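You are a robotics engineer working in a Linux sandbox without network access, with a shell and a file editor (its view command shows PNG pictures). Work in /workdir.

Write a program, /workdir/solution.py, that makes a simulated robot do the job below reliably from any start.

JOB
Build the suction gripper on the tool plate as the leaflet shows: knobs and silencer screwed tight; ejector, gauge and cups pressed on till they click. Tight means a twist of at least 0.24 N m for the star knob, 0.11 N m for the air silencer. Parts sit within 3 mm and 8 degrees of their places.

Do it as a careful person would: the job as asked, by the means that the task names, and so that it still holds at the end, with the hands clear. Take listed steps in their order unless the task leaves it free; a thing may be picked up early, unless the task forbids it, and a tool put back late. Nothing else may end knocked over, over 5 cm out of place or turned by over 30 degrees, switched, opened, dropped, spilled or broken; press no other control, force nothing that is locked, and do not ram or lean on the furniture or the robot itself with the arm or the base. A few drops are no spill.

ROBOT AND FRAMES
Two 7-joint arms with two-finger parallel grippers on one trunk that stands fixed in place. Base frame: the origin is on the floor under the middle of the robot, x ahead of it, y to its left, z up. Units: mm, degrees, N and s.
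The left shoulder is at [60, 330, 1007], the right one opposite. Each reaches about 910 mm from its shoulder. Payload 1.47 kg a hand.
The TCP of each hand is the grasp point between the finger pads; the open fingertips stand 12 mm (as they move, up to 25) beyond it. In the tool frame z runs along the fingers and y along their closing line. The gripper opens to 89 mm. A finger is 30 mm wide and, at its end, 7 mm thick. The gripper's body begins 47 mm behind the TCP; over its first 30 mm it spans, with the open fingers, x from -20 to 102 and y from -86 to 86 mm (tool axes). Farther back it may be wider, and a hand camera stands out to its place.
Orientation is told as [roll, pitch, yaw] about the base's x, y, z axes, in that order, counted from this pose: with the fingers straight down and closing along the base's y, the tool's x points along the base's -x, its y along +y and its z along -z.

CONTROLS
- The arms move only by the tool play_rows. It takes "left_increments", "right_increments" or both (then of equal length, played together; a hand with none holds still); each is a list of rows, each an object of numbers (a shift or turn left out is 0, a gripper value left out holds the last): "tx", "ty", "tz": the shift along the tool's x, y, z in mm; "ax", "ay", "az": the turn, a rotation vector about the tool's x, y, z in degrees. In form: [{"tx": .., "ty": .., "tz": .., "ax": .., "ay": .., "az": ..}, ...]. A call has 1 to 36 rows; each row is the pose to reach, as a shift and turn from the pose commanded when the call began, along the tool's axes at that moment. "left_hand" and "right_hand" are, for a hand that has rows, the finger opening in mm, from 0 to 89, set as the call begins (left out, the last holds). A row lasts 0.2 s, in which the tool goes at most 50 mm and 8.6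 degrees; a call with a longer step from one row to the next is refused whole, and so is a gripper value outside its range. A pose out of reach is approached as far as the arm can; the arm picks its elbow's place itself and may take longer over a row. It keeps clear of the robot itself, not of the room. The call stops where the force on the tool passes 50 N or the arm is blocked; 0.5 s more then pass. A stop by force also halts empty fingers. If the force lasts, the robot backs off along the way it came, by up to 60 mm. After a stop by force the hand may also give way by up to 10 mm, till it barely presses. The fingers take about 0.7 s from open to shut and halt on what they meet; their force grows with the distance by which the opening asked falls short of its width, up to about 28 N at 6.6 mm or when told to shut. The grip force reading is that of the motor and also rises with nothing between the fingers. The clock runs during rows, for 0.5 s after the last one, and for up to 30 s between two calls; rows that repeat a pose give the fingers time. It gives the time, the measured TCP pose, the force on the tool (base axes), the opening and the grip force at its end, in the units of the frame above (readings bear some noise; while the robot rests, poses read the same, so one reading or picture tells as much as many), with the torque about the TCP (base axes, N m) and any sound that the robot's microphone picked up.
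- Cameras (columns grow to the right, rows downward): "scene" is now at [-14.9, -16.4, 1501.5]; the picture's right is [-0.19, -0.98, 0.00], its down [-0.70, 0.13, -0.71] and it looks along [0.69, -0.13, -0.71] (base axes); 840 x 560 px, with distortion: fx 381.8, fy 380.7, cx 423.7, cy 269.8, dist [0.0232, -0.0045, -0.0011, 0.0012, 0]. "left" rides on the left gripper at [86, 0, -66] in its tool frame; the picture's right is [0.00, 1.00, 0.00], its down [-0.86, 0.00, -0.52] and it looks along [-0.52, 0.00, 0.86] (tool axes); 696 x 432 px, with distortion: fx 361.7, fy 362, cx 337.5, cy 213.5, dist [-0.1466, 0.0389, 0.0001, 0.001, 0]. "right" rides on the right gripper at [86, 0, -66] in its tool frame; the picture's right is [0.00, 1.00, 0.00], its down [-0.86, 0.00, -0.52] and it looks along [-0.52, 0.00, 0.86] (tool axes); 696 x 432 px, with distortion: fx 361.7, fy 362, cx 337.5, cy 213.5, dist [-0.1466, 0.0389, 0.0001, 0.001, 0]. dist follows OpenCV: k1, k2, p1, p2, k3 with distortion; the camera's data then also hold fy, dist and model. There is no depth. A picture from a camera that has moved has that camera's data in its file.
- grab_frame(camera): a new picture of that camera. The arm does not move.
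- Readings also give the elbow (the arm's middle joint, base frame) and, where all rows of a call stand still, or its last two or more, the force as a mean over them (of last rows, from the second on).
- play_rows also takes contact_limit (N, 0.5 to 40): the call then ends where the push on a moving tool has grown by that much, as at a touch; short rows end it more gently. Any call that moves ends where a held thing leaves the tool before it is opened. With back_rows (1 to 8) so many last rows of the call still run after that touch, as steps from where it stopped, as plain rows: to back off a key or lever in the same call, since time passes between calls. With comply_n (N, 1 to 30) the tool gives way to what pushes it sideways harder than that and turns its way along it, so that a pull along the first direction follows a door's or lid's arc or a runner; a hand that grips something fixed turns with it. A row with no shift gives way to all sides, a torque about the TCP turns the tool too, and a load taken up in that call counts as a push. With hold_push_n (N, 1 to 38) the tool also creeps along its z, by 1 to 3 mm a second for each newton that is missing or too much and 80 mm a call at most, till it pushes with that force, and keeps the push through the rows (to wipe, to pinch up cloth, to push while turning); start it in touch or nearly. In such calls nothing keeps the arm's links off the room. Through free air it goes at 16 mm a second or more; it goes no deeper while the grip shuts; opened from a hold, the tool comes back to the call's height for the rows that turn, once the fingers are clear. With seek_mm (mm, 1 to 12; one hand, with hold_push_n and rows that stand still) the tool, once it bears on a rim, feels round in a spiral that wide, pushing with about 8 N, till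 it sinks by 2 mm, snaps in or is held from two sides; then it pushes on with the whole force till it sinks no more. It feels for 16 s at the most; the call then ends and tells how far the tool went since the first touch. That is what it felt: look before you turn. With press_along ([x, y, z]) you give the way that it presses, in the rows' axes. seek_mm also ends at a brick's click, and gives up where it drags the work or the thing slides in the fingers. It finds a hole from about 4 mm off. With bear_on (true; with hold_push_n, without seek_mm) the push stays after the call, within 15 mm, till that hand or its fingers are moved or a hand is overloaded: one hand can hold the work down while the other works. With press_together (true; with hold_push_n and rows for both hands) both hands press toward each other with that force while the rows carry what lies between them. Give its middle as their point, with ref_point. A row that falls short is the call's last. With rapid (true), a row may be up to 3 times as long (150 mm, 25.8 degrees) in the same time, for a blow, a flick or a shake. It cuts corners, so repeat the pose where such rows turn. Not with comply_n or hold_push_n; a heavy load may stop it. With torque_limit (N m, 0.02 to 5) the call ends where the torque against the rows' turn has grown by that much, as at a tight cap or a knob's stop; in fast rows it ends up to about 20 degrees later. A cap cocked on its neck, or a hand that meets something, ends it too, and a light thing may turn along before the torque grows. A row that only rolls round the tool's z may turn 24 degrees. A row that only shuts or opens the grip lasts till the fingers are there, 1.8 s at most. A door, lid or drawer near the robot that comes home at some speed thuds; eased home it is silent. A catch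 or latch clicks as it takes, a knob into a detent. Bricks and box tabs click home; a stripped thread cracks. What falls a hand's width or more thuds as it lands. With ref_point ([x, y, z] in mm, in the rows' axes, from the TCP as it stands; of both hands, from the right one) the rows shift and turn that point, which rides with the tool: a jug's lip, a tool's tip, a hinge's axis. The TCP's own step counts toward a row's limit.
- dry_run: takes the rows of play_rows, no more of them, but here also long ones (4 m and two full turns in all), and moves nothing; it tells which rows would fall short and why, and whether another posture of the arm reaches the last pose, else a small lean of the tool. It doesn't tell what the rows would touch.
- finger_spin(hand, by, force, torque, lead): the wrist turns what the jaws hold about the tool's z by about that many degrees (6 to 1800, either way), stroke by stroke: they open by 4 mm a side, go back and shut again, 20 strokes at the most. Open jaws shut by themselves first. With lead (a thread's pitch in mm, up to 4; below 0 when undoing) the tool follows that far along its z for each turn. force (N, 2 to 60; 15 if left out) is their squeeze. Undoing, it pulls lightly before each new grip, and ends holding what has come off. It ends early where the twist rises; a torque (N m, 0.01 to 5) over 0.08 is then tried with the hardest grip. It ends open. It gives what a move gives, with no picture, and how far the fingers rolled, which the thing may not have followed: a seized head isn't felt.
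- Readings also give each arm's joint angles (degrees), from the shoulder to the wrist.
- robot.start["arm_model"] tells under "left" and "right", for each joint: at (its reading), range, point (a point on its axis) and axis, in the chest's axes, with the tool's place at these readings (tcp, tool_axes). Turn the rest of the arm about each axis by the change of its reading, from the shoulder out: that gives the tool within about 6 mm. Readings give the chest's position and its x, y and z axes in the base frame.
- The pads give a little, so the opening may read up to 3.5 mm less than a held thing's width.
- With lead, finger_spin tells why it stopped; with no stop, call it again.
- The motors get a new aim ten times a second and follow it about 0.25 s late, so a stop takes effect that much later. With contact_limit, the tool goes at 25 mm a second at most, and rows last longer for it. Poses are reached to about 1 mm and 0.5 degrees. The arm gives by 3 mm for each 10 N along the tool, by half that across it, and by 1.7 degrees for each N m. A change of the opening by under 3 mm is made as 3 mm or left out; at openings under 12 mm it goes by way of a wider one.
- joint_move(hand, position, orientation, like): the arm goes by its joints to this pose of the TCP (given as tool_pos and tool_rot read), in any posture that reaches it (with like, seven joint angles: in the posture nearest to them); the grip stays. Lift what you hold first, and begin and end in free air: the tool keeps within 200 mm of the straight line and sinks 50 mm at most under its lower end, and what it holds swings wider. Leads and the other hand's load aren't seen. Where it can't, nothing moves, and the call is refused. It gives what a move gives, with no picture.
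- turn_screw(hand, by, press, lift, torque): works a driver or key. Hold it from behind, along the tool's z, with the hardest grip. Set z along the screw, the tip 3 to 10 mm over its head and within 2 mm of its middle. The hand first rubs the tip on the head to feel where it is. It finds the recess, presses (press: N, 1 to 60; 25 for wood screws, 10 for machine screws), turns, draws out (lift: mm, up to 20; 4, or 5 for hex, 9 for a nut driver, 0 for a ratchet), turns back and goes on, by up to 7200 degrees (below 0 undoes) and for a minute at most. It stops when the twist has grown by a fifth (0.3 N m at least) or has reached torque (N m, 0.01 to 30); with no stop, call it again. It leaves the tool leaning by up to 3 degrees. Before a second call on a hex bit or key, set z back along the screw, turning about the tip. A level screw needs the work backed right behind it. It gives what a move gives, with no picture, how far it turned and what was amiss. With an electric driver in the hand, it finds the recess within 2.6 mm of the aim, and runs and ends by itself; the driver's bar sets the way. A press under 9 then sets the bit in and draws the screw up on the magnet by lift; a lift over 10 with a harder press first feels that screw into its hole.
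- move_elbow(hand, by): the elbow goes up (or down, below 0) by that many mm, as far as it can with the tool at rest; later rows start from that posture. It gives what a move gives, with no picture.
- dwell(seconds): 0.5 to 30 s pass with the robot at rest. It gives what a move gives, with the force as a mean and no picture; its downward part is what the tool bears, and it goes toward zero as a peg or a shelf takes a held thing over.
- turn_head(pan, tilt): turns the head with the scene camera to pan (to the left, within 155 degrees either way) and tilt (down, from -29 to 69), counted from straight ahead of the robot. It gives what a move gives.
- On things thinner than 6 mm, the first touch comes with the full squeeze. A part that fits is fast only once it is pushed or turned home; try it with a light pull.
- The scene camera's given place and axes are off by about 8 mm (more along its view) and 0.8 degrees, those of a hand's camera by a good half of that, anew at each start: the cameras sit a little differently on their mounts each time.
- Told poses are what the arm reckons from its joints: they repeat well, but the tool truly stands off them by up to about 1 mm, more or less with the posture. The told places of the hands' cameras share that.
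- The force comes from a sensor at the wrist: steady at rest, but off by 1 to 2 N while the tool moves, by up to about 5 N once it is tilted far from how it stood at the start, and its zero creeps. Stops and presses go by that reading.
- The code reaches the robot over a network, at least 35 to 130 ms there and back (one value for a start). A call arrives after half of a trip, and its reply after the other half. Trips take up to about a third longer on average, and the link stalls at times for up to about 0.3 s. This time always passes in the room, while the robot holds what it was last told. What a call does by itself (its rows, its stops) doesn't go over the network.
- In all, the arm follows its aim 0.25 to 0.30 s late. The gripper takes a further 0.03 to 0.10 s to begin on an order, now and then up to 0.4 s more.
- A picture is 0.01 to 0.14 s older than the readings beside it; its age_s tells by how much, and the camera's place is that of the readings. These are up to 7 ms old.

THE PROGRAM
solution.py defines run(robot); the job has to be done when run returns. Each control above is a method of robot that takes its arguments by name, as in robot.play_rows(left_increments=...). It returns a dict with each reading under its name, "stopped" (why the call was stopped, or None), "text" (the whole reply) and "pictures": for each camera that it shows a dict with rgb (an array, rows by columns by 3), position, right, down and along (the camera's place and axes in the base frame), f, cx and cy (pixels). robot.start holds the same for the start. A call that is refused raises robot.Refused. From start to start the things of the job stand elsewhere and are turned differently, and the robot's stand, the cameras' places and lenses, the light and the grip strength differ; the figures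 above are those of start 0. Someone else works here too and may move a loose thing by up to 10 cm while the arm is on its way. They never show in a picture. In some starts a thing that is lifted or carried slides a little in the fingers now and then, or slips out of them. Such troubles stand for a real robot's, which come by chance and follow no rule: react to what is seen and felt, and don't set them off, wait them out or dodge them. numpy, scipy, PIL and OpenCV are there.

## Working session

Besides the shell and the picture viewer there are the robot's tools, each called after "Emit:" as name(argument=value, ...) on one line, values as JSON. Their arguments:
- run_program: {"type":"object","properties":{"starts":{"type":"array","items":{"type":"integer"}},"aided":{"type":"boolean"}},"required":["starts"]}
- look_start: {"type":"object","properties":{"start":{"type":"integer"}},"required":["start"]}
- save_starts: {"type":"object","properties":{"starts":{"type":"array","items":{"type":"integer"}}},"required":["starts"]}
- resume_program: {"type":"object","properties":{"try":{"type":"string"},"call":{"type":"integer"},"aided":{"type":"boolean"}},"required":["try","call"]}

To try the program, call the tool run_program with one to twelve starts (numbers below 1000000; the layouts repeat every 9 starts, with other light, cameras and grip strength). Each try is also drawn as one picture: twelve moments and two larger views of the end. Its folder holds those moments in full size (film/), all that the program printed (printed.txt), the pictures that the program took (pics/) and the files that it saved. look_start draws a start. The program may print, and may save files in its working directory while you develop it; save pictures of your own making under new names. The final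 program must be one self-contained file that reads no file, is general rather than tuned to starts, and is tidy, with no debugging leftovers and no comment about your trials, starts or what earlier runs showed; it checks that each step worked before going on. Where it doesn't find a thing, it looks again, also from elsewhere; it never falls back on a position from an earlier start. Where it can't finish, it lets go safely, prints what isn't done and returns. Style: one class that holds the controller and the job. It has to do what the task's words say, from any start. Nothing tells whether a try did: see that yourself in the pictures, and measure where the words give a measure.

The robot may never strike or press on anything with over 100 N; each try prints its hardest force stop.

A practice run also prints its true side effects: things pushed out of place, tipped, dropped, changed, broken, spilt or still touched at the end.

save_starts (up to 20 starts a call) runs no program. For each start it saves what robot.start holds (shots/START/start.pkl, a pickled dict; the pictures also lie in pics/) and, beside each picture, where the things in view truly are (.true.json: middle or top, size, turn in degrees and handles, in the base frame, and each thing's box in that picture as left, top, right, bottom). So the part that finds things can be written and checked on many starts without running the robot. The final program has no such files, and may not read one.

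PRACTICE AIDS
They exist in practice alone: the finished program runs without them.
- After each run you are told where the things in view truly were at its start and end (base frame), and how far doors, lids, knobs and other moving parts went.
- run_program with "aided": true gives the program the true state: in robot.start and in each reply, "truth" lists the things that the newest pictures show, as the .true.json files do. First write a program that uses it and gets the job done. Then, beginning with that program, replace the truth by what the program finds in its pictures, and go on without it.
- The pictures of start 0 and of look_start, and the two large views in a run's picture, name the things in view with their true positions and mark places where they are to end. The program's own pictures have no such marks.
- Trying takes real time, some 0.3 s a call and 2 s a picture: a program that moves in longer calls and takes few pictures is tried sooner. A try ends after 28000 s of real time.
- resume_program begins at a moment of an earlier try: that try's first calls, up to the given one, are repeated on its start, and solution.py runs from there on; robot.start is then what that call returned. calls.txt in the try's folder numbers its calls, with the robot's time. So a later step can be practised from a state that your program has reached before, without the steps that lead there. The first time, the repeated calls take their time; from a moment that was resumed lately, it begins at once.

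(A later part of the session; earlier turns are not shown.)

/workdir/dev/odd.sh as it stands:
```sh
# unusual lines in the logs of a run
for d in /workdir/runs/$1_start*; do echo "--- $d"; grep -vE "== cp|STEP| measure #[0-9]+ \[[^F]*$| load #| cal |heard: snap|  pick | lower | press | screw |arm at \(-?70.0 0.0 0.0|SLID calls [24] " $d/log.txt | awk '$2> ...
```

Emit:
run_program(starts=[95,96,97,98,99,100,101,102,103,104,105,106])

```text
start 95: the program ran to its end; ended at 1569 s after 933 calls; force stops 0; side effects: none; picture: runs/042_start95/film.png
truly, at the start (base frame, mm): cup arm middle [674.0, 141.0, 778.0], turned 17.0 degrees; guide bush middle [585.0, -191.0, 748.0], turned 103.0 degrees; coil spring middle [563.0, -114.0, 753.0], turned 82.0 degrees; guide bush middle [573.0, -273.0, 748.0], turned 56.0 degrees; coil spring middle [743.0, -263.0, 753.0], turned 54.0 degrees; cup arm middle [681.0, 245.0, 778.0], turned -4.0 degrees; guide bush middle [530.0, -284.0, 748.0], turned 58.0 degrees; coil spring middle [629.0, -267.0, 753.0], turned 100.0 degrees; guide bush middle [571.0, -378.0, 748.0], turned 96.0 degrees; coil spring middle [631.0, -429.0, 753.0], turned 93.0 degrees; star knob middle [544.0, 335.0, 751.0], turned 95.0 degrees; suction cup middle [712.0, -161.0, 760.0], turned 108.0 degrees; suction cup middle [690.0, -347.0, 760.0], turned 93.0 degrees; star knob middle [576.0, 396.0, 751.0], turned 74.0 degrees; suction cup middle [817.0, -121.0, 760.0], turned 107.0 degrees; suction cup middle [765.0, -359.0, 760.0], turned 61.0 degrees
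truly, at the end (base frame, mm): cup arm middle [780.0, -20.0, 823.0], turned -90.0 degrees; guide bush middle [641.0, -117.0, 814.0], turned 114.0 degrees; coil spring middle [780.0, -116.0, 835.0], turned 82.0 degrees; guide bush middle [779.0, 77.0, 814.0], turned 76.0 degrees; coil spring middle [641.0, -116.0, 835.0], turned 65.0 degrees; cup arm middle [640.0, -20.0, 823.0], turned -90.0 degrees; guide bush middle [781.0, -117.0, 814.0], turned 67.0 degrees; coil spring middle [639.0, 78.0, 835.0], turned 119.0 degrees; guide bush middle [640.0, 78.0, 814.0], turned 146.0 degrees; coil spring middle [779.0, 77.0, 835.0], turned 134.0 degrees; star knob middle [780.0, -20.0, 812.0], turned 84.0 degrees; suction cup middle [640.0, -117.0, 868.0], turned 69.0 degrees; suction cup middle [779.0, 77.0, 868.0], turned 123.0 degrees; star knob middle [640.0, -20.0, 812.0], turned 49.0 degrees; suction cup middle [781.0, -117.0, 868.0], turned 97.0 degrees; suction cup middle [639.0, 77.0, 868.0], turned 100.0 degrees
The suction gripper is built.

start 96: the program ran to its end; ended at 1638 s after 933 calls; force stops 0; side effects: none; picture: runs/042_start96/film.png
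truly, at the start (base frame, mm): cup arm middle [638.0, 132.0, 778.0], turned -10.0 degrees; guide bush middle [599.0, -76.0, 748.0], turned 63.0 degrees; coil spring middle [531.0, -65.0, 753.0], turned 50.0 degrees; guide bush middle [653.0, -142.0, 748.0], turned 79.0 degrees; coil spring middle [549.0, -166.0, 753.0], turned 88.0 degrees; cup arm middle [731.0, 219.0, 778.0], turned 1.0 degrees; guide bush middle [584.0, -204.0, 748.0], turned 116.0 degrees; coil spring middle [702.0, -203.0, 753.0], turned 84.0 degrees; guide bush middle [539.0, -372.0, 748.0], turned 72.0 degrees; coil spring middle [555.0, -278.0, 753.0], turned 118.0 degrees; star knob middle [533.0, 296.0, 751.0], turned 118.0 degrees; suction cup middle [715.0, -147.0, 760.0], turned 103.0 degrees; suction cup middle [701.0, -258.0, 760.0], turned 90.0 degrees; star knob middle [716.0, 285.0, 751.0], turned 77.0 degrees; suction cup middle [804.0, -239.0, 760.0], turned 107.0 degrees; suction cup middle [743.0, -343.0, 760.0], turned 70.0 degrees
truly, at the end (base frame, mm): cup arm middle [780.0, -20.0, 823.0], turned -90.0 degrees; guide bush middle [641.0, 77.0, 814.0], turned 103.0 degrees; coil spring middle [781.0, 78.0, 835.0], turned 49.0 degrees; guide bush middle [640.0, -117.0, 814.0], turned -1.0 degrees; coil spring middle [780.0, -117.0, 835.0], turned 79.0 degrees; cup arm middle [640.0, -20.0, 823.0], turned -90.0 degrees; guide bush middle [780.0, -117.0, 814.0], turned 105.0 degrees; coil spring middle [640.0, -116.0, 835.0], turned 114.0 degrees; guide bush middle [781.0, 77.0, 814.0], turned 102.0 degrees; coil spring middle [640.0, 77.0, 835.0], turned 136.0 degrees; star knob middle [640.0, -20.0, 812.0], turned 99.0 degrees; suction cup middle [780.0, 77.0, 868.0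], turned 123.0 degrees; suction cup middle [640.0, 77.0, 868.0], turned 120.0 degrees; star knob middle [780.0, -20.0, 812.0], turned 53.0 degrees; suction cup middle [780.0, -117.0, 868.0], turned 118.0 degrees; suction cup middle [640.0, -117.0, 868.0], turned 91.0 degrees
The suction gripper is built.

start 97: the program ran to its end; ended at 1634 s after 922 calls; force stops 0; side effects: none; picture: runs/042_start97/film.png
truly, at the start (base frame, mm): cup arm middle [719.0, 122.0, 778.0], turned 18.0 degrees; guide bush middle [638.0, -168.0, 748.0], turned 74.0 degrees; coil spring middle [725.0, -136.0, 753.0], turned 92.0 degrees; guide bush middle [570.0, -157.0, 748.0], turned 74.0 degrees; coil spring middle [602.0, -255.0, 753.0], turned 76.0 degrees; cup arm middle [696.0, 241.0, 778.0], turned 2.0 degrees; guide bush middle [525.0, -281.0, 748.0], turned 100.0 degrees; coil spring middle [575.0, -205.0, 753.0], turned 118.0 degrees; guide bush middle [561.0, -352.0, 748.0], turned 80.0 degrees; coil spring middle [568.0, -310.0, 753.0], turned 59.0 degrees; star knob middle [598.0, 329.0, 751.0], turned 74.0 degrees; suction cup middle [705.0, -203.0, 760.0], turned 91.0 degrees; suction cup middle [687.0, -273.0, 760.0], turned 80.0 degrees; star knob middle [584.0, 390.0, 751.0], turned 106.0 degrees; suction cup middle [773.0, -221.0, 760.0], turned 92.0 degrees; suction cup middle [701.0, -368.0, 760.0], turned 116.0 degrees
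truly, at the end (base frame, mm): cup arm middle [780.0, -20.0, 823.0], turned -90.0 degrees; guide bush middle [640.0, -117.0, 814.0], turned 54.0 degrees; coil spring middle [641.0, -117.0, 835.0], turned 42.0 degrees; guide bush middle [781.0, -117.0, 814.0], turned 84.0 degrees; coil spring middle [779.0, 77.0, 835.0], turned 97.0 degrees; cup arm middle [640.0, -20.0, 823.0], turned -90.0 degrees; guide bush middle [780.0, 77.0, 814.0], turned 120.0 degrees; coil spring middle [640.0, 78.0, 835.0], turned 137.0 degrees; guide bush middle [640.0, 77.0, 814.0], turned 110.0 degrees; coil spring middle [781.0, -116.0, 835.0], turned 68.0 degrees; star knob middle [780.0, -20.0, 812.0], turned 56.0 degrees; suction cup middle [640.0, -117.0, 868.0], turned 91.0 degrees; suction cup middle [780.0, -117.0, 868.0], turned 100.0 degrees; star knob middle [640.0, -20.0, 812.0], turned 49.0 degrees; suction cup middle [640.0, 77.0, 868.0], turned 132.0 degrees; suction cup middle [780.0, 77.0, 868.0], turned 147.0 degrees
The suction gripper is built.

start 98: the program ran to its end; ended at 1747 s after 1016 calls; force stops 0; side effects: none; picture: runs/042_start98/film.png
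truly, at the start (base frame, mm): cup arm middle [686.0, 136.0, 778.0], turned 16.0 degrees; guide bush middle [543.0, -136.0, 748.0], turned 80.0 degrees; coil spring middle [643.0, -145.0, 753.0], turned 80.0 degrees; guide bush middle [558.0, -273.0, 748.0], turned 108.0 degrees; coil spring middle [522.0, -223.0, 753.0], turned 57.0 degrees; cup arm middle [701.0, 243.0, 778.0], turned 2.0 degrees; guide bush middle [520.0, -269.0, 748.0], turned 82.0 degrees; coil spring middle [648.0, -326.0, 753.0], turned 86.0 degrees; guide bush middle [686.0, -364.0, 748.0], turned 101.0 degrees; coil spring middle [564.0, -337.0, 753.0], turned 75.0 degrees; star knob middle [525.0, 259.0, 751.0], turned 69.0 degrees; suction cup middle [744.0, -144.0, 760.0], turned 82.0 degrees; suction cup middle [584.0, -196.0, 760.0], turned 78.0 degrees; star knob middle [580.0, 396.0, 751.0], turned 84.0 degrees; suction cup middle [690.0, -251.0, 760.0], turned 108.0 degrees; suction cup middle [785.0, -309.0, 760.0], turned 56.0 degrees
truly, at the end (base frame, mm): cup arm middle [780.0, -20.0, 823.0], turned -90.0 degrees; guide bush middle [780.0, 77.0, 814.0], turned 90.0 degrees; coil spring middle [640.0, -116.0, 835.0], turned 31.0 degrees; guide bush middle [640.0, 77.0, 814.0], turned 140.0 degrees; coil spring middle [640.0, 78.0, 835.0], turned 77.0 degrees; cup arm middle [640.0, -20.0, 823.0], turned -90.0 degrees; guide bush middle [640.0, -116.0, 814.0], turned 93.0 degrees; coil spring middle [780.0, 78.0, 835.0], turned 105.0 degrees; guide bush middle [780.0, -117.0, 814.0], turned 141.0 degrees; coil spring middle [780.0, -117.0, 835.0], turned 95.0 degrees; star knob middle [780.0, -20.0, 812.0], turned 51.0 degrees; suction cup middle [640.0, 77.0, 868.0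], turned 100.0 degrees; suction cup middle [640.0, -117.0, 868.0], turned 88.0 degrees; star knob middle [640.0, -20.0, 812.0], turned -82.0 degrees; suction cup middle [780.0, -117.0, 868.0], turned 119.0 degrees; suction cup middle [780.0, 77.0, 868.0], turned 86.0 degrees
Trouble: a part slipped out of the fingers.
The suction gripper is built.

start 99: the program ran to its end; ended at 1588 s after 952 calls; force stops 0; side effects: none; picture: runs/042_start99/film.png
truly, at the start (base frame, mm): cup arm middle [673.0, 124.0, 778.0], turned 30.0 degrees; guide bush middle [611.0, -167.0, 748.0], turned 86.0 degrees; coil spring middle [611.0, -103.0, 753.0], turned 106.0 degrees; guide bush middle [550.0, -178.0, 748.0], turned 103.0 degrees; coil spring middle [530.0, -226.0, 753.0], turned 95.0 degrees; cup arm middle [750.0, 246.0, 778.0], turned -3.0 degrees; guide bush middle [530.0, -300.0, 748.0], turned 67.0 degrees; coil spring middle [656.0, -265.0, 753.0], turned 64.0 degrees; guide bush middle [550.0, -356.0, 748.0], turned 119.0 degrees; coil spring middle [749.0, -297.0, 753.0], turned 80.0 degrees; star knob middle [532.0, 306.0, 751.0], turned 61.0 degrees; suction cup middle [739.0, -249.0, 760.0], turned 88.0 degrees; suction cup middle [587.0, -254.0, 760.0], turned 85.0 degrees; star knob middle [544.0, 389.0, 751.0], turned 120.0 degrees; suction cup middle [700.0, -155.0, 760.0], turned 114.0 degrees; suction cup middle [719.0, -365.0, 760.0], turned 117.0 degrees
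truly, at the end (base frame, mm): cup arm middle [780.0, -19.0, 823.0], turned -90.0 degrees; guide bush middle [641.0, -117.0, 814.0], turned 57.0 degrees; coil spring middle [640.0, 78.0, 835.0], turned 116.0 degrees; guide bush middle [640.0, 77.0, 814.0], turned 140.0 degrees; coil spring middle [780.0, 78.0, 835.0], turned 115.0 degrees; cup arm middle [640.0, -20.0, 823.0], turned -90.0 degrees; guide bush middle [781.0, -116.0, 814.0], turned 91.0 degrees; coil spring middle [781.0, -116.0, 835.0], turned 91.0 degrees; guide bush middle [780.0, 78.0, 814.0], turned 149.0 degrees; coil spring middle [641.0, -117.0, 835.0], turned 20.0 degrees; star knob middle [640.0, -20.0, 812.0], turned 21.0 degrees; suction cup middle [640.0, 77.0, 868.0], turned 118.0 degrees; suction cup middle [779.0, 78.0, 868.0], turned 106.0 degrees; star knob middle [780.0, -20.0, 812.0], turned 88.0 degrees; suction cup middle [640.0, -117.0, 868.0], turned 61.0 degrees; suction cup middle [781.0, -116.0, 868.0], turned 138.0 degrees
Trouble: a part slipped out of the fingers.
Trouble: a part slipped out of the fingers.
The suction gripper is built.

start 100: the program ran to its end; ended at 1597 s after 903 calls; force stops 0; side effects: none; picture: runs/042_start100/film.png
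truly, at the start (base frame, mm): cup arm middle [674.0, 128.0, 778.0], turned -29.0 degrees; guide bush middle [638.0, -148.0, 748.0], turned 60.0 degrees; coil spring middle [638.0, -204.0, 753.0], turned 57.0 degrees; guide bush middle [525.0, -154.0, 748.0], turned 55.0 degrees; coil spring middle [629.0, -289.0, 753.0], turned 124.0 degrees; cup arm middle [791.0, 247.0, 778.0], turned -3.0 degrees; guide bush middle [555.0, -216.0, 748.0], turned 66.0 degrees; coil spring middle [582.0, -286.0, 753.0], turned 59.0 degrees; guide bush middle [673.0, -405.0, 748.0], turned 111.0 degrees; coil spring middle [649.0, -334.0, 753.0], turned 53.0 degrees; star knob middle [578.0, 243.0, 751.0], turned 89.0 degrees; suction cup middle [717.0, -162.0, 760.0], turned 63.0 degrees; suction cup middle [735.0, -250.0, 760.0], turned 101.0 degrees; star knob middle [568.0, 319.0, 751.0], turned 109.0 degrees; suction cup middle [800.0, -220.0, 760.0], turned 90.0 degrees; suction cup middle [734.0, -355.0, 760.0], turned 100.0 degrees
truly, at the end (base frame, mm): cup arm middle [780.0, -19.0, 823.0], turned -90.0 degrees; guide bush middle [640.0, -117.0, 814.0], turned 1.0 degrees; coil spring middle [781.0, 78.0, 835.0], turned 66.0 degrees; guide bush middle [781.0, 78.0, 814.0], turned 65.0 degrees; coil spring middle [780.0, -116.0, 835.0], turned 134.0 degrees; cup arm middle [640.0, -20.0, 823.0], turned -90.0 degrees; guide bush middle [780.0, -117.0, 814.0], turned 76.0 degrees; coil spring middle [640.0, -116.0, 835.0], turned 80.0 degrees; guide bush middle [640.0, 77.0, 814.0], turned 161.0 degrees; coil spring middle [640.0, 78.0, 835.0], turned 82.0 degrees; star knob middle [780.0, -20.0, 812.0], turned 77.0 degrees; suction cup middle [640.0, -117.0, 868.0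], turned 24.0 degrees; suction cup middle [640.0, 77.0, 868.0], turned 131.0 degrees; star knob middle [640.0, -20.0, 812.0], turned 75.0 degrees; suction cup middle [780.0, 78.0, 868.0], turned 109.0 degrees; suction cup middle [780.0, -116.0, 868.0], turned 121.0 degrees
The suction gripper is built.

start 101: the program ran to its end; ended at 1608 s after 1000 calls; force stops 0; side effects: none; picture: runs/042_start101/film.png
truly, at the start (base frame, mm): cup arm middle [671.0, 156.0, 778.0], turned 14.0 degrees; guide bush middle [527.0, -222.0, 748.0], turned 58.0 degrees; coil spring middle [693.0, -228.0, 753.0], turned 82.0 degrees; guide bush middle [694.0, -169.0, 748.0], turned 74.0 degrees; coil spring middle [623.0, -261.0, 753.0], turned 111.0 degrees; cup arm middle [666.0, 237.0, 778.0], turned 2.0 degrees; guide bush middle [571.0, -281.0, 748.0], turned 111.0 degrees; coil spring middle [522.0, -304.0, 753.0], turned 69.0 degrees; guide bush middle [578.0, -388.0, 748.0], turned 58.0 degrees; coil spring middle [753.0, -376.0, 753.0], turned 102.0 degrees; star knob middle [626.0, 320.0, 751.0], turned 74.0 degrees; suction cup middle [591.0, -127.0, 760.0], turned 127.0 degrees; suction cup middle [730.0, -290.0, 760.0], turned 100.0 degrees; star knob middle [542.0, 355.0, 751.0], turned 79.0 degrees; suction cup middle [780.0, -210.0, 760.0], turned 112.0 degrees; suction cup middle [824.0, -325.0, 760.0], turned 72.0 degrees
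truly, at the end (base frame, mm): cup arm middle [780.0, -19.0, 823.0], turned -90.0 degrees; guide bush middle [780.0, 78.0, 814.0], turned 79.0 degrees; coil spring middle [781.0, 78.0, 835.0], turned 102.0 degrees; guide bush middle [641.0, -117.0, 814.0], turned 35.0 degrees; coil spring middle [781.0, -116.0, 835.0], turned 121.0 degrees; cup arm middle [640.0, -20.0, 823.0], turned -90.0 degrees; guide bush middle [641.0, 77.0, 814.0], turned 141.0 degrees; coil spring middle [640.0, 78.0, 835.0], turned 99.0 degrees; guide bush middle [781.0, -117.0, 814.0], turned 90.0 degrees; coil spring middle [641.0, -117.0, 835.0], turned 123.0 degrees; star knob middle [640.0, -20.0, 812.0], turned 46.0 degrees; suction cup middle [640.0, 77.0, 868.0], turned 157.0 degrees; suction cup middle [780.0, -116.0, 868.0], turned 120.0 degrees; star knob middle [780.0, -20.0, 812.0], turned 59.0 degrees; suction cup middle [640.0, -117.0, 868.0], turned 73.0 degrees; suction cup middle [780.0, 78.0, 868.0], turned 102.0 degrees
The suction gripper is built.

start 102: the program ran to its end; ended at 1597 s after 930 calls; force stops 0; side effects: none; picture: runs/042_start102/film.png
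truly, at the start (base frame, mm): cup arm middle [702.0, 125.0, 778.0], turned 12.0 degrees; guide bush middle [535.0, -188.0, 748.0], turned 98.0 degrees; coil spring middle [676.0, -184.0, 753.0], turned 75.0 degrees; guide bush middle [588.0, -189.0, 748.0], turned 64.0 degrees; coil spring middle [532.0, -236.0, 753.0], turned 113.0 degrees; cup arm middle [736.0, 249.0, 778.0], turned 9.0 degrees; guide bush middle [513.0, -282.0, 748.0], turned 71.0 degrees; coil spring middle [564.0, -301.0, 753.0], turned 117.0 degrees; guide bush middle [678.0, -453.0, 748.0], turned 68.0 degrees; coil spring middle [519.0, -382.0, 753.0], turned 54.0 degrees; star knob middle [544.0, 235.0, 751.0], turned 56.0 degrees; suction cup middle [735.0, -236.0, 760.0], turned 92.0 degrees; suction cup middle [704.0, -334.0, 760.0], turned 87.0 degrees; star knob middle [564.0, 421.0, 751.0], turned 114.0 degrees; suction cup middle [738.0, -155.0, 760.0], turned 64.0 degrees; suction cup middle [787.0, -345.0, 760.0], turned 97.0 degrees
truly, at the end (base frame, mm): cup arm middle [780.0, -20.0, 823.0], turned -90.0 degrees; guide bush middle [640.0, -117.0, 814.0], turned 108.0 degrees; coil spring middle [640.0, -116.0, 835.0], turned 55.0 degrees; guide bush middle [641.0, 77.0, 814.0], turned 94.0 degrees; coil spring middle [781.0, 77.0, 835.0], turned 124.0 degrees; cup arm middle [640.0, -20.0, 823.0], turned -90.0 degrees; guide bush middle [780.0, -117.0, 814.0], turned 82.0 degrees; coil spring middle [780.0, -116.0, 835.0], turned 148.0 degrees; guide bush middle [781.0, 77.0, 814.0], turned 107.0 degrees; coil spring middle [641.0, 78.0, 835.0], turned 94.0 degrees; star knob middle [640.0, -20.0, 812.0], turned 48.0 degrees; suction cup middle [639.0, -117.0, 868.0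], turned 101.0 degrees; suction cup middle [780.0, 77.0, 868.0], turned 116.0 degrees; star knob middle [780.0, -20.0, 812.0], turned 78.0 degrees; suction cup middle [641.0, 77.0, 868.0], turned 122.0 degrees; suction cup middle [780.0, -117.0, 868.0], turned 118.0 degrees
The suction gripper is built.

start 103: the program ran to its end; ended at 1651 s after 964 calls; force stops 0; side effects: none; picture: runs/042_start103/film.png
truly, at the start (base frame, mm): cup arm middle [732.0, 144.0, 778.0], turned -4.0 degrees; guide bush middle [625.0, -95.0, 748.0], turned 120.0 degrees; coil spring middle [621.0, -211.0, 753.0], turned 121.0 degrees; guide bush middle [593.0, -146.0, 748.0], turned 100.0 degrees; coil spring middle [555.0, -143.0, 753.0], turned 67.0 degrees; cup arm middle [828.0, 246.0, 778.0], turned 5.0 degrees; guide bush middle [512.0, -328.0, 748.0], turned 95.0 degrees; coil spring middle [648.0, -319.0, 753.0], turned 74.0 degrees; guide bush middle [597.0, -286.0, 748.0], turned 106.0 degrees; coil spring middle [599.0, -353.0, 753.0], turned 64.0 degrees; star knob middle [594.0, 269.0, 751.0], turned 121.0 degrees; suction cup middle [698.0, -154.0, 760.0], turned 94.0 degrees; suction cup middle [697.0, -255.0, 760.0], turned 80.0 degrees; star knob middle [521.0, 332.0, 751.0], turned 87.0 degrees; suction cup middle [786.0, -200.0, 760.0], turned 91.0 degrees; suction cup middle [740.0, -359.0, 760.0], turned 77.0 degrees
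truly, at the end (base frame, mm): cup arm middle [780.0, -20.0, 823.0], turned -90.0 degrees; guide bush middle [781.0, -116.0, 814.0], turned 70.0 degrees; coil spring middle [640.0, 77.0, 835.0], turned 141.0 degrees; guide bush middle [641.0, -117.0, 814.0], turned 121.0 degrees; coil spring middle [780.0, 78.0, 835.0], turned 77.0 degrees; cup arm middle [640.0, -20.0, 823.0], turned -90.0 degrees; guide bush middle [780.0, 78.0, 814.0], turned 125.0 degrees; coil spring middle [780.0, -116.0, 835.0], turned 85.0 degrees; guide bush middle [639.0, 77.0, 814.0], turned 145.0 degrees; coil spring middle [641.0, -117.0, 835.0], turned 84.0 degrees; star knob middle [780.0, -20.0, 812.0], turned 104.0 degrees; suction cup middle [639.0, 77.0, 868.0], turned 123.0 degrees; suction cup middle [781.0, -117.0, 868.0], turned 90.0 degrees; star knob middle [640.0, -20.0, 812.0], turned 50.0 degrees; suction cup middle [641.0, -117.0, 868.0], turned 52.0 degrees; suction cup middle [780.0, 77.0, 868.0], turned 108.0 degrees
The suction gripper is built.

start 104: the program ran to its end; ended at 1807 s after 1050 calls; force stops 0; side effects: none; picture: runs/042_start104/film.png
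truly, at the start (base frame, mm): cup arm middle [674.0, 141.0, 778.0], turned 17.0 degrees; guide bush middle [585.0, -191.0, 748.0], turned 103.0 degrees; coil spring middle [563.0, -114.0, 753.0], turned 82.0 degrees; guide bush middle [573.0, -273.0, 748.0], turned 56.0 degrees; coil spring middle [743.0, -263.0, 753.0], turned 54.0 degrees; cup arm middle [681.0, 245.0, 778.0], turned -4.0 degrees; guide bush middle [530.0, -284.0, 748.0], turned 58.0 degrees; coil spring middle [629.0, -267.0, 753.0], turned 100.0 degrees; guide bush middle [571.0, -378.0, 748.0], turned 96.0 degrees; coil spring middle [631.0, -429.0, 753.0], turned 93.0 degrees; star knob middle [544.0, 335.0, 751.0], turned 95.0 degrees; suction cup middle [712.0, -161.0, 760.0], turned 108.0 degrees; suction cup middle [690.0, -347.0, 760.0], turned 93.0 degrees; star knob middle [576.0, 396.0, 751.0], turned 74.0 degrees; suction cup middle [817.0, -121.0, 760.0], turned 107.0 degrees; suction cup middle [765.0, -359.0, 760.0], turned 61.0 degrees
truly, at the end (base frame, mm): cup arm middle [780.0, -19.0, 823.0], turned -90.0 degrees; guide bush middle [641.0, -117.0, 814.0], turned 121.0 degrees; coil spring middle [781.0, -116.0, 835.0], turned 82.0 degrees; guide bush middle [780.0, 78.0, 814.0], turned 75.0 degrees; coil spring middle [641.0, -117.0, 835.0], turned 64.0 degrees; cup arm middle [640.0, -20.0, 823.0], turned -90.0 degrees; guide bush middle [640.0, 77.0, 814.0], turned 110.0 degrees; coil spring middle [640.0, 77.0, 835.0], turned 120.0 degrees; guide bush middle [780.0, -116.0, 814.0], turned 126.0 degrees; coil spring middle [779.0, 78.0, 835.0], turned 123.0 degrees; star knob middle [780.0, -20.0, 812.0], turned 78.0 degrees; suction cup middle [640.0, 77.0, 868.0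], turned 88.0 degrees; suction cup middle [641.0, -117.0, 868.0], turned 114.0 degrees; star knob middle [640.0, -20.0, 812.0], turned 49.0 degrees; suction cup middle [780.0, 78.0, 868.0], turned 107.0 degrees; suction cup middle [780.0, -116.0, 868.0], turned 79.0 degrees
Trouble: the knob has shifted in the fingers.
Trouble: a part slipped out of the fingers.
The suction gripper is built.

start 105: the program ran to its end; ended at 1633 s after 946 calls; force stops 0; side effects: none; picture: runs/042_start105/film.png
truly, at the start (base frame, mm): cup arm middle [638.0, 132.0, 778.0], turned -10.0 degrees; guide bush middle [599.0, -77.0, 748.0], turned 63.0 degrees; coil spring middle [531.0, -65.0, 753.0], turned 50.0 degrees; guide bush middle [653.0, -142.0, 748.0], turned 79.0 degrees; coil spring middle [549.0, -166.0, 753.0], turned 88.0 degrees; cup arm middle [731.0, 219.0, 778.0], turned 1.0 degrees; guide bush middle [584.0, -204.0, 748.0], turned 116.0 degrees; coil spring middle [702.0, -203.0, 753.0], turned 84.0 degrees; guide bush middle [539.0, -372.0, 748.0], turned 72.0 degrees; coil spring middle [555.0, -278.0, 753.0], turned 118.0 degrees; star knob middle [533.0, 295.0, 751.0], turned 118.0 degrees; suction cup middle [714.0, -147.0, 760.0], turned 103.0 degrees; suction cup middle [701.0, -258.0, 760.0], turned 90.0 degrees; star knob middle [717.0, 285.0, 751.0], turned 77.0 degrees; suction cup middle [804.0, -240.0, 760.0], turned 107.0 degrees; suction cup middle [743.0, -343.0, 760.0], turned 70.0 degrees
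truly, at the end (base frame, mm): cup arm middle [780.0, -20.0, 823.0], turned -90.0 degrees; guide bush middle [640.0, 77.0, 814.0], turned 93.0 degrees; coil spring middle [780.0, 77.0, 835.0], turned 50.0 degrees; guide bush middle [640.0, -117.0, 814.0], turned 0.0 degrees; coil spring middle [780.0, -118.0, 835.0], turned 79.0 degrees; cup arm middle [640.0, -20.0, 823.0], turned -90.0 degrees; guide bush middle [780.0, -117.0, 814.0], turned 105.0 degrees; coil spring middle [640.0, -117.0, 835.0], turned 115.0 degrees; guide bush middle [780.0, 77.0, 814.0], turned 111.0 degrees; coil spring middle [640.0, 77.0, 835.0], turned 137.0 degrees; star knob middle [640.0, -20.0, 812.0], turned 103.0 degrees; suction cup middle [640.0, -117.0, 868.0], turned 63.0 degrees; suction cup middle [780.0, 77.0, 868.0], turned 110.0 degrees; star knob middle [780.0, -20.0, 812.0], turned 53.0 degrees; suction cup middle [640.0, 77.0, 868.0], turned 167.0 degrees; suction cup middle [780.0, -117.0, 868.0], turned 90.0 degrees
Trouble: a part slipped out of the fingers.
The suction gripper is built.

start 106: the program ran to its end; ended at 1200 s after 713 calls; force stops 0; side effects: none; picture: runs/042_start106/film.png
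truly, at the start (base frame, mm): cup arm middle [719.0, 122.0, 778.0], turned 18.0 degrees; guide bush middle [638.0, -168.0, 748.0], turned 74.0 degrees; coil spring middle [725.0, -136.0, 753.0], turned 92.0 degrees; guide bush middle [570.0, -157.0, 748.0], turned 74.0 degrees; coil spring middle [602.0, -255.0, 753.0], turned 76.0 degrees; cup arm middle [696.0, 241.0, 778.0], turned 2.0 degrees; guide bush middle [525.0, -281.0, 748.0], turned 100.0 degrees; coil spring middle [575.0, -205.0, 753.0], turned 118.0 degrees; guide bush middle [561.0, -352.0, 748.0], turned 80.0 degrees; coil spring middle [568.0, -310.0, 753.0], turned 59.0 degrees; star knob middle [598.0, 329.0, 751.0], turned 74.0 degrees; suction cup middle [705.0, -203.0, 760.0], turned 91.0 degrees; suction cup middle [687.0, -273.0, 760.0], turned 80.0 degrees; star knob middle [584.0, 390.0, 751.0], turned 106.0 degrees; suction cup middle [773.0, -221.0, 760.0], turned 92.0 degrees; suction cup middle [701.0, -368.0, 760.0], turned 116.0 degrees
truly, at the end (base frame, mm): cup arm middle [780.0, -20.0, 823.0], turned -90.0 degrees; guide bush middle [638.0, -168.0, 748.0], turned 74.0 degrees; coil spring middle [725.0, -136.0, 753.0], turned 92.0 degrees; guide bush middle [570.0, -157.0, 748.0], turned 74.0 degrees; coil spring middle [602.0, -255.0, 753.0], turned 76.0 degrees; cup arm middle [640.0, -20.0, 823.0], turned -90.0 degrees; guide bush middle [525.0, -281.0, 748.0], turned 100.0 degrees; coil spring middle [575.0, -205.0, 753.0], turned 118.0 degrees; guide bush middle [561.0, -352.0, 748.0], turned 80.0 degrees; coil spring middle [568.0, -310.0, 753.0], turned 59.0 degrees; star knob middle [780.0, -20.0, 812.0], turned 52.0 degrees; suction cup middle [705.0, -203.0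, 760.0], turned 91.0 degrees; suction cup middle [687.0, -273.0, 760.0], turned 80.0 degrees; star knob middle [821.0, -17.0, 751.0], turned -146.0 degrees; suction cup middle [773.0, -221.0, 760.0], turned 92.0 degrees; suction cup middle [701.0, -368.0, 760.0], turned 116.0 degrees
Trouble: the ejector did not click home.
Trouble: the ejector did not click home.
Trouble: the knob is no longer on its stud.
Stopped: no knob was found that could be picked up. Not put on: 1 x knob, 1 x silencer, 1 x gauge, 4 x bush, 4 x spring, 4 x cup
```

```bash
cd /workdir; head -120 runs/042_start106/log.txt | cut -c1-220; echo; sh dev/odd.sh 042 | grep -vE "route: tried|SWING.*by run|FAILED hd|SWING.*by work|felt after|grasp True|set down|SHIFT cup|is built|MISPRED" | cut -c1-200 | awk '/start106/{exit} {print}'
```

```text
   1     4    SWING left [  50  -16  -12  114   -3   82 -141] [ -1 -14  -1 137   2  26  -4] [ 380.3   96.3 1083.1] [ 559.9  350.  1009.8] None by run
   2     7    SWING right [  88  -39  -61  120  -34   83 -142] [ -2 -14   0 137   3  26  -5] [ 461.5 -265.9 1026.4] [ 560.3 -349.5 1010.3] None by run
  14    22 cal left 5 0.26 (712.2 -21.2 784.5 y-1 t0)
  15    22    route: tried 2 dry 1 strain 0.7 0.0s [-22  36  52 104 -40  22   8] -> [-58 -23  53 135  38  33 -30] 
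  26    40 cal right 5 0.21 (710.6 -18.1 784.5 y0 t0)
  26    40 cal right 5 0.21 (710.6 -18.1 784.5 y0 t0)
  29    44   notice #11 0.3s +cup[ 689 -273] +cup[ 702 -367] +cup[ 706 -202] +cup[ 774 -220] +bush[ 639 -167] missing {'ejector': 1, 'arm': 2, 'knob': 2, 'silencer': 1, 'gauge': 1, 'bush': 3, 'spring': 4}
  32    47   notice #12 0.4s +bush[ 527 -280] +bush[ 562 -351] +spring[ 570 -309] +spring[ 577 -204] +spring[ 604 -255] +spring[ 727 -135] missing {'ejector': 1, 'arm': 2, 'knob': 2, 'silencer': 1, 'gauge': 1, 'bush': 1}
  35    50   notice #13 0.4s +bush[ 572 -156] missing {'ejector': 1, 'arm': 2, 'knob': 2, 'silencer': 1, 'gauge': 1}
  37    52 cal left 5 0.26 (712.2 -21.2 784.5 y-1 t0)
  39    56    MISPREDICTED [-31  34  47  91 -46  37  34] [-133  -36  130   92   39   34  -16]
  40    56   notice #14 1.3s +gauge[830 396] +silencer[895 188] +arm[699 244] +arm[721 125] +ejector[693 341] missing {'knob': 2}
  43    59   notice #15 1.5s +knob[602 330] +knob[589 391] missing {}
  46    63 == cp 0 real 80 cpu 7
  46    63 STEP 0 ejector [0. 0. 0.]
  49    69   pick ejector (688.6 340.0 739.5 y-77 t0) left hd -77 tilt 40 room 29.1  #17
  60    82    load #19 [-1.2  0.2  0. ] bias -1.5 sup 0.83/216 gap 27.9 
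  63    88    load #20 [ 0.  -0.1  0. ] bias -1.5 sup 0.82/216 gap 27.9 
  63    88    measure #20 [-0.7  1.7  0. ] 0.2  hd -90
  69    95      lower [-0.1 -0.1  3.9] F [ 0.3  0.5 -1.9] gap 27.9
  88   118    press 3/1.5 7/1.4 11/1.4 15/1.3 18/1.2 23/1.1 26/1.1 30/0.9 rise 12.2
Trouble: the ejector did not click home.
  89   119    set down (688.4 340.1 739.5 y-77 t0)
  93   129      felt after 21.5 of 32.0 F [ 0.7 -0.8 -0.6]
  94   130      felt after 1.2 of 10.0 F [ 0.9 -0.8  0.2]
 100   138   notice #21 1.7s +ejector[692 341] missing {}
 103   143   pick ejector (689.4 340.6 739.5 y-78 t0) left hd -78 tilt 40 room 29.5  #22
 114   156    load #24 [-1.2 -0.1  0. ] bias -1.5 sup 0.88/216 gap 27.9 
 117   162    load #25 [ 0.  -0.1 -0. ] bias -1.5 sup 0.80/216 gap 27.9 
 117   162    measure #25 [-1.   1.5  0. ] 0.1  hd -91
 124   170      lower [-0.1 -0.1  3.9] F [ 0.7 -0.2 -2.2] gap 27.9
 144   194    press 2/1.4 6/1.3 10/1.2 14/1.2 18/1.0 21/0.7 26/0.5 29/0.5 31/0.5 rise 10.7
Trouble: the ejector did not click home.
 145   196    set down (689.0 340.9 739.5 y-78 t0)
 149   205      felt after 21.8 of 32.0 F [ 0.6 -0.4 -0.6]
 150   206      felt after 0.5 of 10.0 F [ 0.6 -0.7  0.1]
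 156   214   notice #26 1.9s +ejector[692 340] missing {}
 159   220   pick ejector (689.5 340.1 739.5 y-78 t0) left hd -78 tilt 40 room 29.5  #27
 170   233    load #29 [-1.1  0.   0. ] bias -1.5 sup 0.89/216 gap 27.9 
 173   238    load #30 [ 0.  -0.1  0. ] bias -1.5 sup 0.86/219 gap 27.9 
 173   238    measure #30 [-1.2  1.6  0. ] 0.1  hd -90
 179   246      lower [ 0.3 -0.   1.4] F [-1.   1.   2.8] gap 27.9
 197   267      felt after 1.8 of 10.0 F [ 1.7 -1.  -2.5]
 197   267    press 9/1.4 13/1.3 17/1.2 21/1.1 25/-0.2 27/-0.1 31/-0.1 rise 2.6
 199   269 == cp 1 real 311 cpu 19
 199   269 STEP 1 arm [70.  0.  0.]
 202   275   pick arm (721.6 123.0 739.5 y18 t0) left hd 18 tilt 25 room 15.4  #31
 213   289    load #33 [ 0.4 -1.3  0. ] bias 1.2 sup 0.82/145 gap 29.9 
 216   294    load #34 [-0.3  0.8  0. ] bias 1.2 sup 0.80/146 gap 29.9 
 216   294    measure #34 [-2.3  0.2  0. ] 0.3  hd -90
 222   303      lower [0.1 0.3 2.2] F [-0.1  0.1 -3.2] gap 29.9
 224   311      SLID calls 2 rise 2.1
 229   318    arm at (-70.0 0.0 0.0 y-90 t0) #35 (-69.8 -1.9 -0.1 y-90 t0) 0.95
 232   321    measure #36 [-1.4 -0.4  0. ] 0.2  hd -25
 239   329    measure #37 [ 0.3 -0.2  0. ] 0.1  hd 25
 249   345      lower [ 3.4 -0.9 10.5] [ 0.6 -0.8 10.3] F [ 0.1 -0.1 -2.2] gap 8.2
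 251   354      lower [ 3.5 -1.   0.1] [ 0.7 -0.9 -0. ] F [-2.5 -1.5  0.6] gap 8.2
 251   354      SLID calls 2 rise 0.0
 258   365    arm at (70.0 0.0 0.0 y-90 t0) #38 (70.3 0.1 0.0 y-90 t0) 0.97
 258   365 == cp 2 real 417 cpu 24
 258   365 STEP 2 arm [-70.   0.   0.]
 261   369   pick arm (698.1 241.0 739.5 y1 t0) left hd 1 tilt 25 room 45.3  #39
 272   382    load #41 [ 0.2 -1.4  0. ] bias -0.1 sup 0.85/143 gap 29.9 
 275   387    load #42 [-0.1  0.   0. ] bias -0.1 sup 0.87/144 gap 29.9 
 275   387    measure #42 [-2.3  0.1  0. ] 0.4  hd -90
 281   395      lower [ 0.5  0.6 12.3] F [ 0.   1.1 -3.2] gap 29.9
 283   403      lower [-0.1  0.7  1.7] F [ 0.3  1.5 -3.8] gap 29.9
 283   403      SLID calls 2 rise 1.7
 288   410    arm at (-70.0 0.0 0.0 y-90 t0) #43 (-69.8 -1.8 -0.1 y-90 t0) 0.95
 288   410 == cp 3 real 471 cpu 27
 288   410 STEP 3 knob [70.  0. 16.]
 291   415   pick knob (586.7 389.1 739.5 y169 t0) left hd 2 tilt 40 room 13.5  #44
 302   427    load #46 [-0.2 -1.3  0. ] bias -0.2 sup 0.98/124 gap 34.3 
 305   433    load #47 [0.  0.2 0. ] bias -0.2 sup 0.93/124 gap 34.3 
 305   433    measure #47 [1.  0.9 0. ] 0.5  hd 13
 311   440      lower [ 0.4 -0.4  7.9] F [-0.2 -0.1  1.7] gap 34.3
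 325   472    screw 1 -0.02 -0.02 0.03 0.01 0.01 -0.02 | -0.02 -0.02 0.03 0.01 0.01 -0.02 -0.01
Trouble: the knob is no longer on its stud.
 333   484    grasp False gap 43.5
 333   484    REGAIN False
 334   484    route: tried 2 dry 1 strain 0.7 0.1s [ 58  69 -54  59  26  39  40] -> [ 52 -23 -53 135 -34  31  22] 
 338   494   notice #48 1.1s +knob[822 -16]t180 missing {}
 343   501   pick knob (601.4 328.2 739.5 y-17 t0) left hd -4 tilt 40 room 133.8  #49
 344   501    route: tried 8 dry 1 strain 1.9 0.2s [ 71  -5 -74 143 -14  -1   7] -> [-32  21  37 143  26 -22 -32] 
 345   509    MISPREDICTED [-32  21  37 143  26 -22 -32] [  60   28  -55  130  118   16 -100]
 352   517    load #51 [-0.5 -1.4  0. ] bias 1.5 sup 0.76/126 gap 34.3 
 355   523    load #52 [-0.   0.1  0. ] bias 1.5 sup 0.71/126 gap 34.3 
 355   523    measure #52 [1.1 1.  0. ] 0.6  hd 12
 361   530      lower [ 0.3 -0.2  9.7] F [0.4 0.3 1.1] gap 34.3
 363   533      lower [ 1.8 -0.5  9.9] F [0.7 0.3 1.1] gap 34.3
 365   536      lower [ 1.2  1.4 10. ] F [0.6 0.  1.5] gap 34.3
 367   538      lower [-1.4  0.7  9.7] F [0.3 0.2 1.2] gap 34.3
 369   541      lower [-1.1 -1.   9.7] F [0.5 0.1 1.4] gap 34.3
 371   544      lower [ 0.6 -1.5 10. ] F [0.9 0.1 1. ] gap 34.3
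 373   547      lower [ 3.2 -0.   9.8] F [0.3 0.5 0.7] gap 34.3
 375   549      lower [2.4 1.7 9.8] F [0.9 0.3 0.9] gap 34.3
 377   552      lower [0.  3.8 7.4] F [-0.5  1.8  1.3] gap 34.3
 480   804    screw 28 -0.09 -0.08 -0.09 -0.04 -0.04 -0.02 | -0.06 -0.06 0.06 0.25 0.13 -0.01 0.35 0.59 0.30 0.38
 482   807 == cp 4 real 904 cpu 32
 482   807 STEP 4 knob [-70.   0.  16.]
 508   842   notice #60 1.1s +knob[802 -26 799]t46 missing {'knob': 1}
 511   846   notice #61 0.7s -knob[802 -26 799]t46 missing {'knob': 1}
 524   865    route: tried 8 dry 1 strain 2.0 0.8s [ -43   44   50  103   37   36 -106] -> [113  43 -65 145  35 -17  29] 
 527   874    route: tried 2 dry 1 strain 1.4 0.1s [114  43 -68 146  30 -17  33] -> [  16   37  -15   93   91   39 -110] 
 534   888   notice #68 1.2s +knob[805  -9 799]t46 missing {'knob': 1}
 537   892   notice #69 0.8s -knob[805  -9 799]t46 missing {'knob': 1}
 544   903    route: tried 20 dry 1 strain 2.2 0.5s [ 57 -38 -68 139 -55  33  26] -> [ 117  -40 -114   98  -51   37   21] 
 547   909    route: tried 25 dry 1 strain 2.1 1.8s [ 116  -41 -111   99  -53   38   23] -> [122 -88 -96 101 -52  38 -47] 
 550   916    route: tried 25 dry 1 strain 4.3 2.6s [121 -88 -96 102 -52  37 -47] -> [ 148  -57  -94  135 -123   81  115] 
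 552   926   notice #74 1.1s +knob[ 474 -187]t46 missing {}
 555   931    route: tried 6 dry 1 strain 1.4 0.3s [ 22 -16 -24 137 -10  27   5] -> [ 11   3  24 163  39 -31 -15] 
 557   936   notice #75 2.4s -knob[ 474 -187]t46 missing {'knob': 1}
 563   946   notice #77 0.4s +cup[ 774 -220] -cup[ 782 -228] missing {}
 578   963    route: tried 5 dry 1 strain 2.6 0.1s [ 87 -67 -66 131 -79  70  48] -> [133 -64 -91  88 -88  65  46] 
 581   967    route: tried 5 dry 1 strain 2.2 0.2s [133 -64 -91  89 -88  66  47] -> [113 -60 -81 115 -86  64  56] 
 587   973    route: tried 25 dry 1 strain 3.2 2.0s [ 95 -62 -67 137 -84  67  64] -> [154 -55 -96  92 -86  70  70] 
 590   980    route: tried 5 dry 1 strain 3.1 0.3s [154 -55 -96  92 -86  71  70] -> [153 -64 -99  73 -87  67  49] 
 593   984    route: tried 5 dry 1 strain 2.5 0.4s [ 153  -63 -100   73  -86   66   50] -> [131 -47 -79 121 -81  68  82] 
 599   996    route: tried 20 dry 1 strain 2.1 0.4s [ 76 -76 -68 136 -84  68  39] -> [112 -72 -84  95 -88  66  32] 
 602  1001    route: tried 25 dry 1 strain 2.1 1.8s [111 -72 -84  96 -88  66  32] -> [ 122 -104  -85   99  -71   51  -40] 

--- /workdir/runs/042_start100
  41    61   notice #14 1.7s +knob[568 319] +knob[577 242] +arm[674 127] missing {}
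 903  1597 END real 1872 cpu 38
--- /workdir/runs/042_start101
1000  1608 END real 1984 cpu 35
--- /workdir/runs/042_start102
  46    64   notice #16 1.7s +knob[565 421] +ejector[704 392] missing {}
  70   101   notice #19 0.2s +cup[ 542 -492] missing {}
 930  1598 END real 1925 cpu 35
--- /workdir/runs/042_start103
  35    51    SWING right [  63   35  -61   83 -132  -48  150] [ -2 -14   0 138   3  26  -5] [600.  -63.9 999.8] [ 559.6 -349.8 1009.2] None by travel
  49    66   notice #14 1.3s +silencer[749 310] +gauge[749 370] +arm[732 144] +arm[829 246] +ejector[679 307] missing {'knob': 2}
  52    70   notice #15 1.6s +knob[521 332] +knob[594 269] missing {}
  81   111   notice #19 0.2s +cup[ 537 -449] missing {}
  84   118   SHIFT bush (624.3 -95.2 739.8 y0 t0) right hd 60 tilt 45 room 4.3 slant #20
 105   151   notice #22 0.2s +bush[ 538 -228] missing {}
 964  1651 END real 1947 cpu 41
--- /workdir/runs/042_start104
  44    64   notice #15 1.8s +knob[578 396] missing {}
  71   107   notice #18 0.2s +cup[ 541 -491] missing {}
Trouble: the knob has shifted in the fingers.
 359   650   notice #44 2.1s +knob[573 394] missing {}
 656  1254    grasp False gap 28.1
 657  1256   PICK FAILED None 28.1
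 661  1260   notice #63 0.3s +bush[ 600 -324] -bush[ 530 -284] missing {}
 882  1576    ! ['stopped in row 7 (right hand): the held thing left the tool; the commanded pose is now the measured one'] [ 713.9 -271.8  801.6] by travel travel
Trouble: a part slipped out of the fingers.
 888  1582   notice #98 0.4s +cup[ 682 -294]t87 missing {}
 987  1712   notice #109 0.7s +cup[ 540 -272]t87 missing {}
 990  1717   TIP cup (540.5 -291.7 761.4 y-180 t87) right hd 90 tilt -24 room 16.0  #110
1009  1745   notice #112 0.6s +cup[ 541 -271] missing {}
1050  1807 END real 2111 cpu 52
--- /workdir/runs/042_start105
  56    78   notice #17 0.1s +cup[ 755 -206] -cup[ 714 -148] missing {}
  57    80   PICK FAILED None 53.9
 165   237    ! ['stopped in row 4 (left hand): the held thing left the tool; the commanded pose is now the measured one'] [727.5 209.5 823.8] by travel travel
Trouble: a part slipped out of the fingers.
 170   242   notice #33 2.3s +arm[732 219] missing {}
 199   300      SLID calls 6 rise 4.0
 946  1633 END real 1930 cpu 50
```

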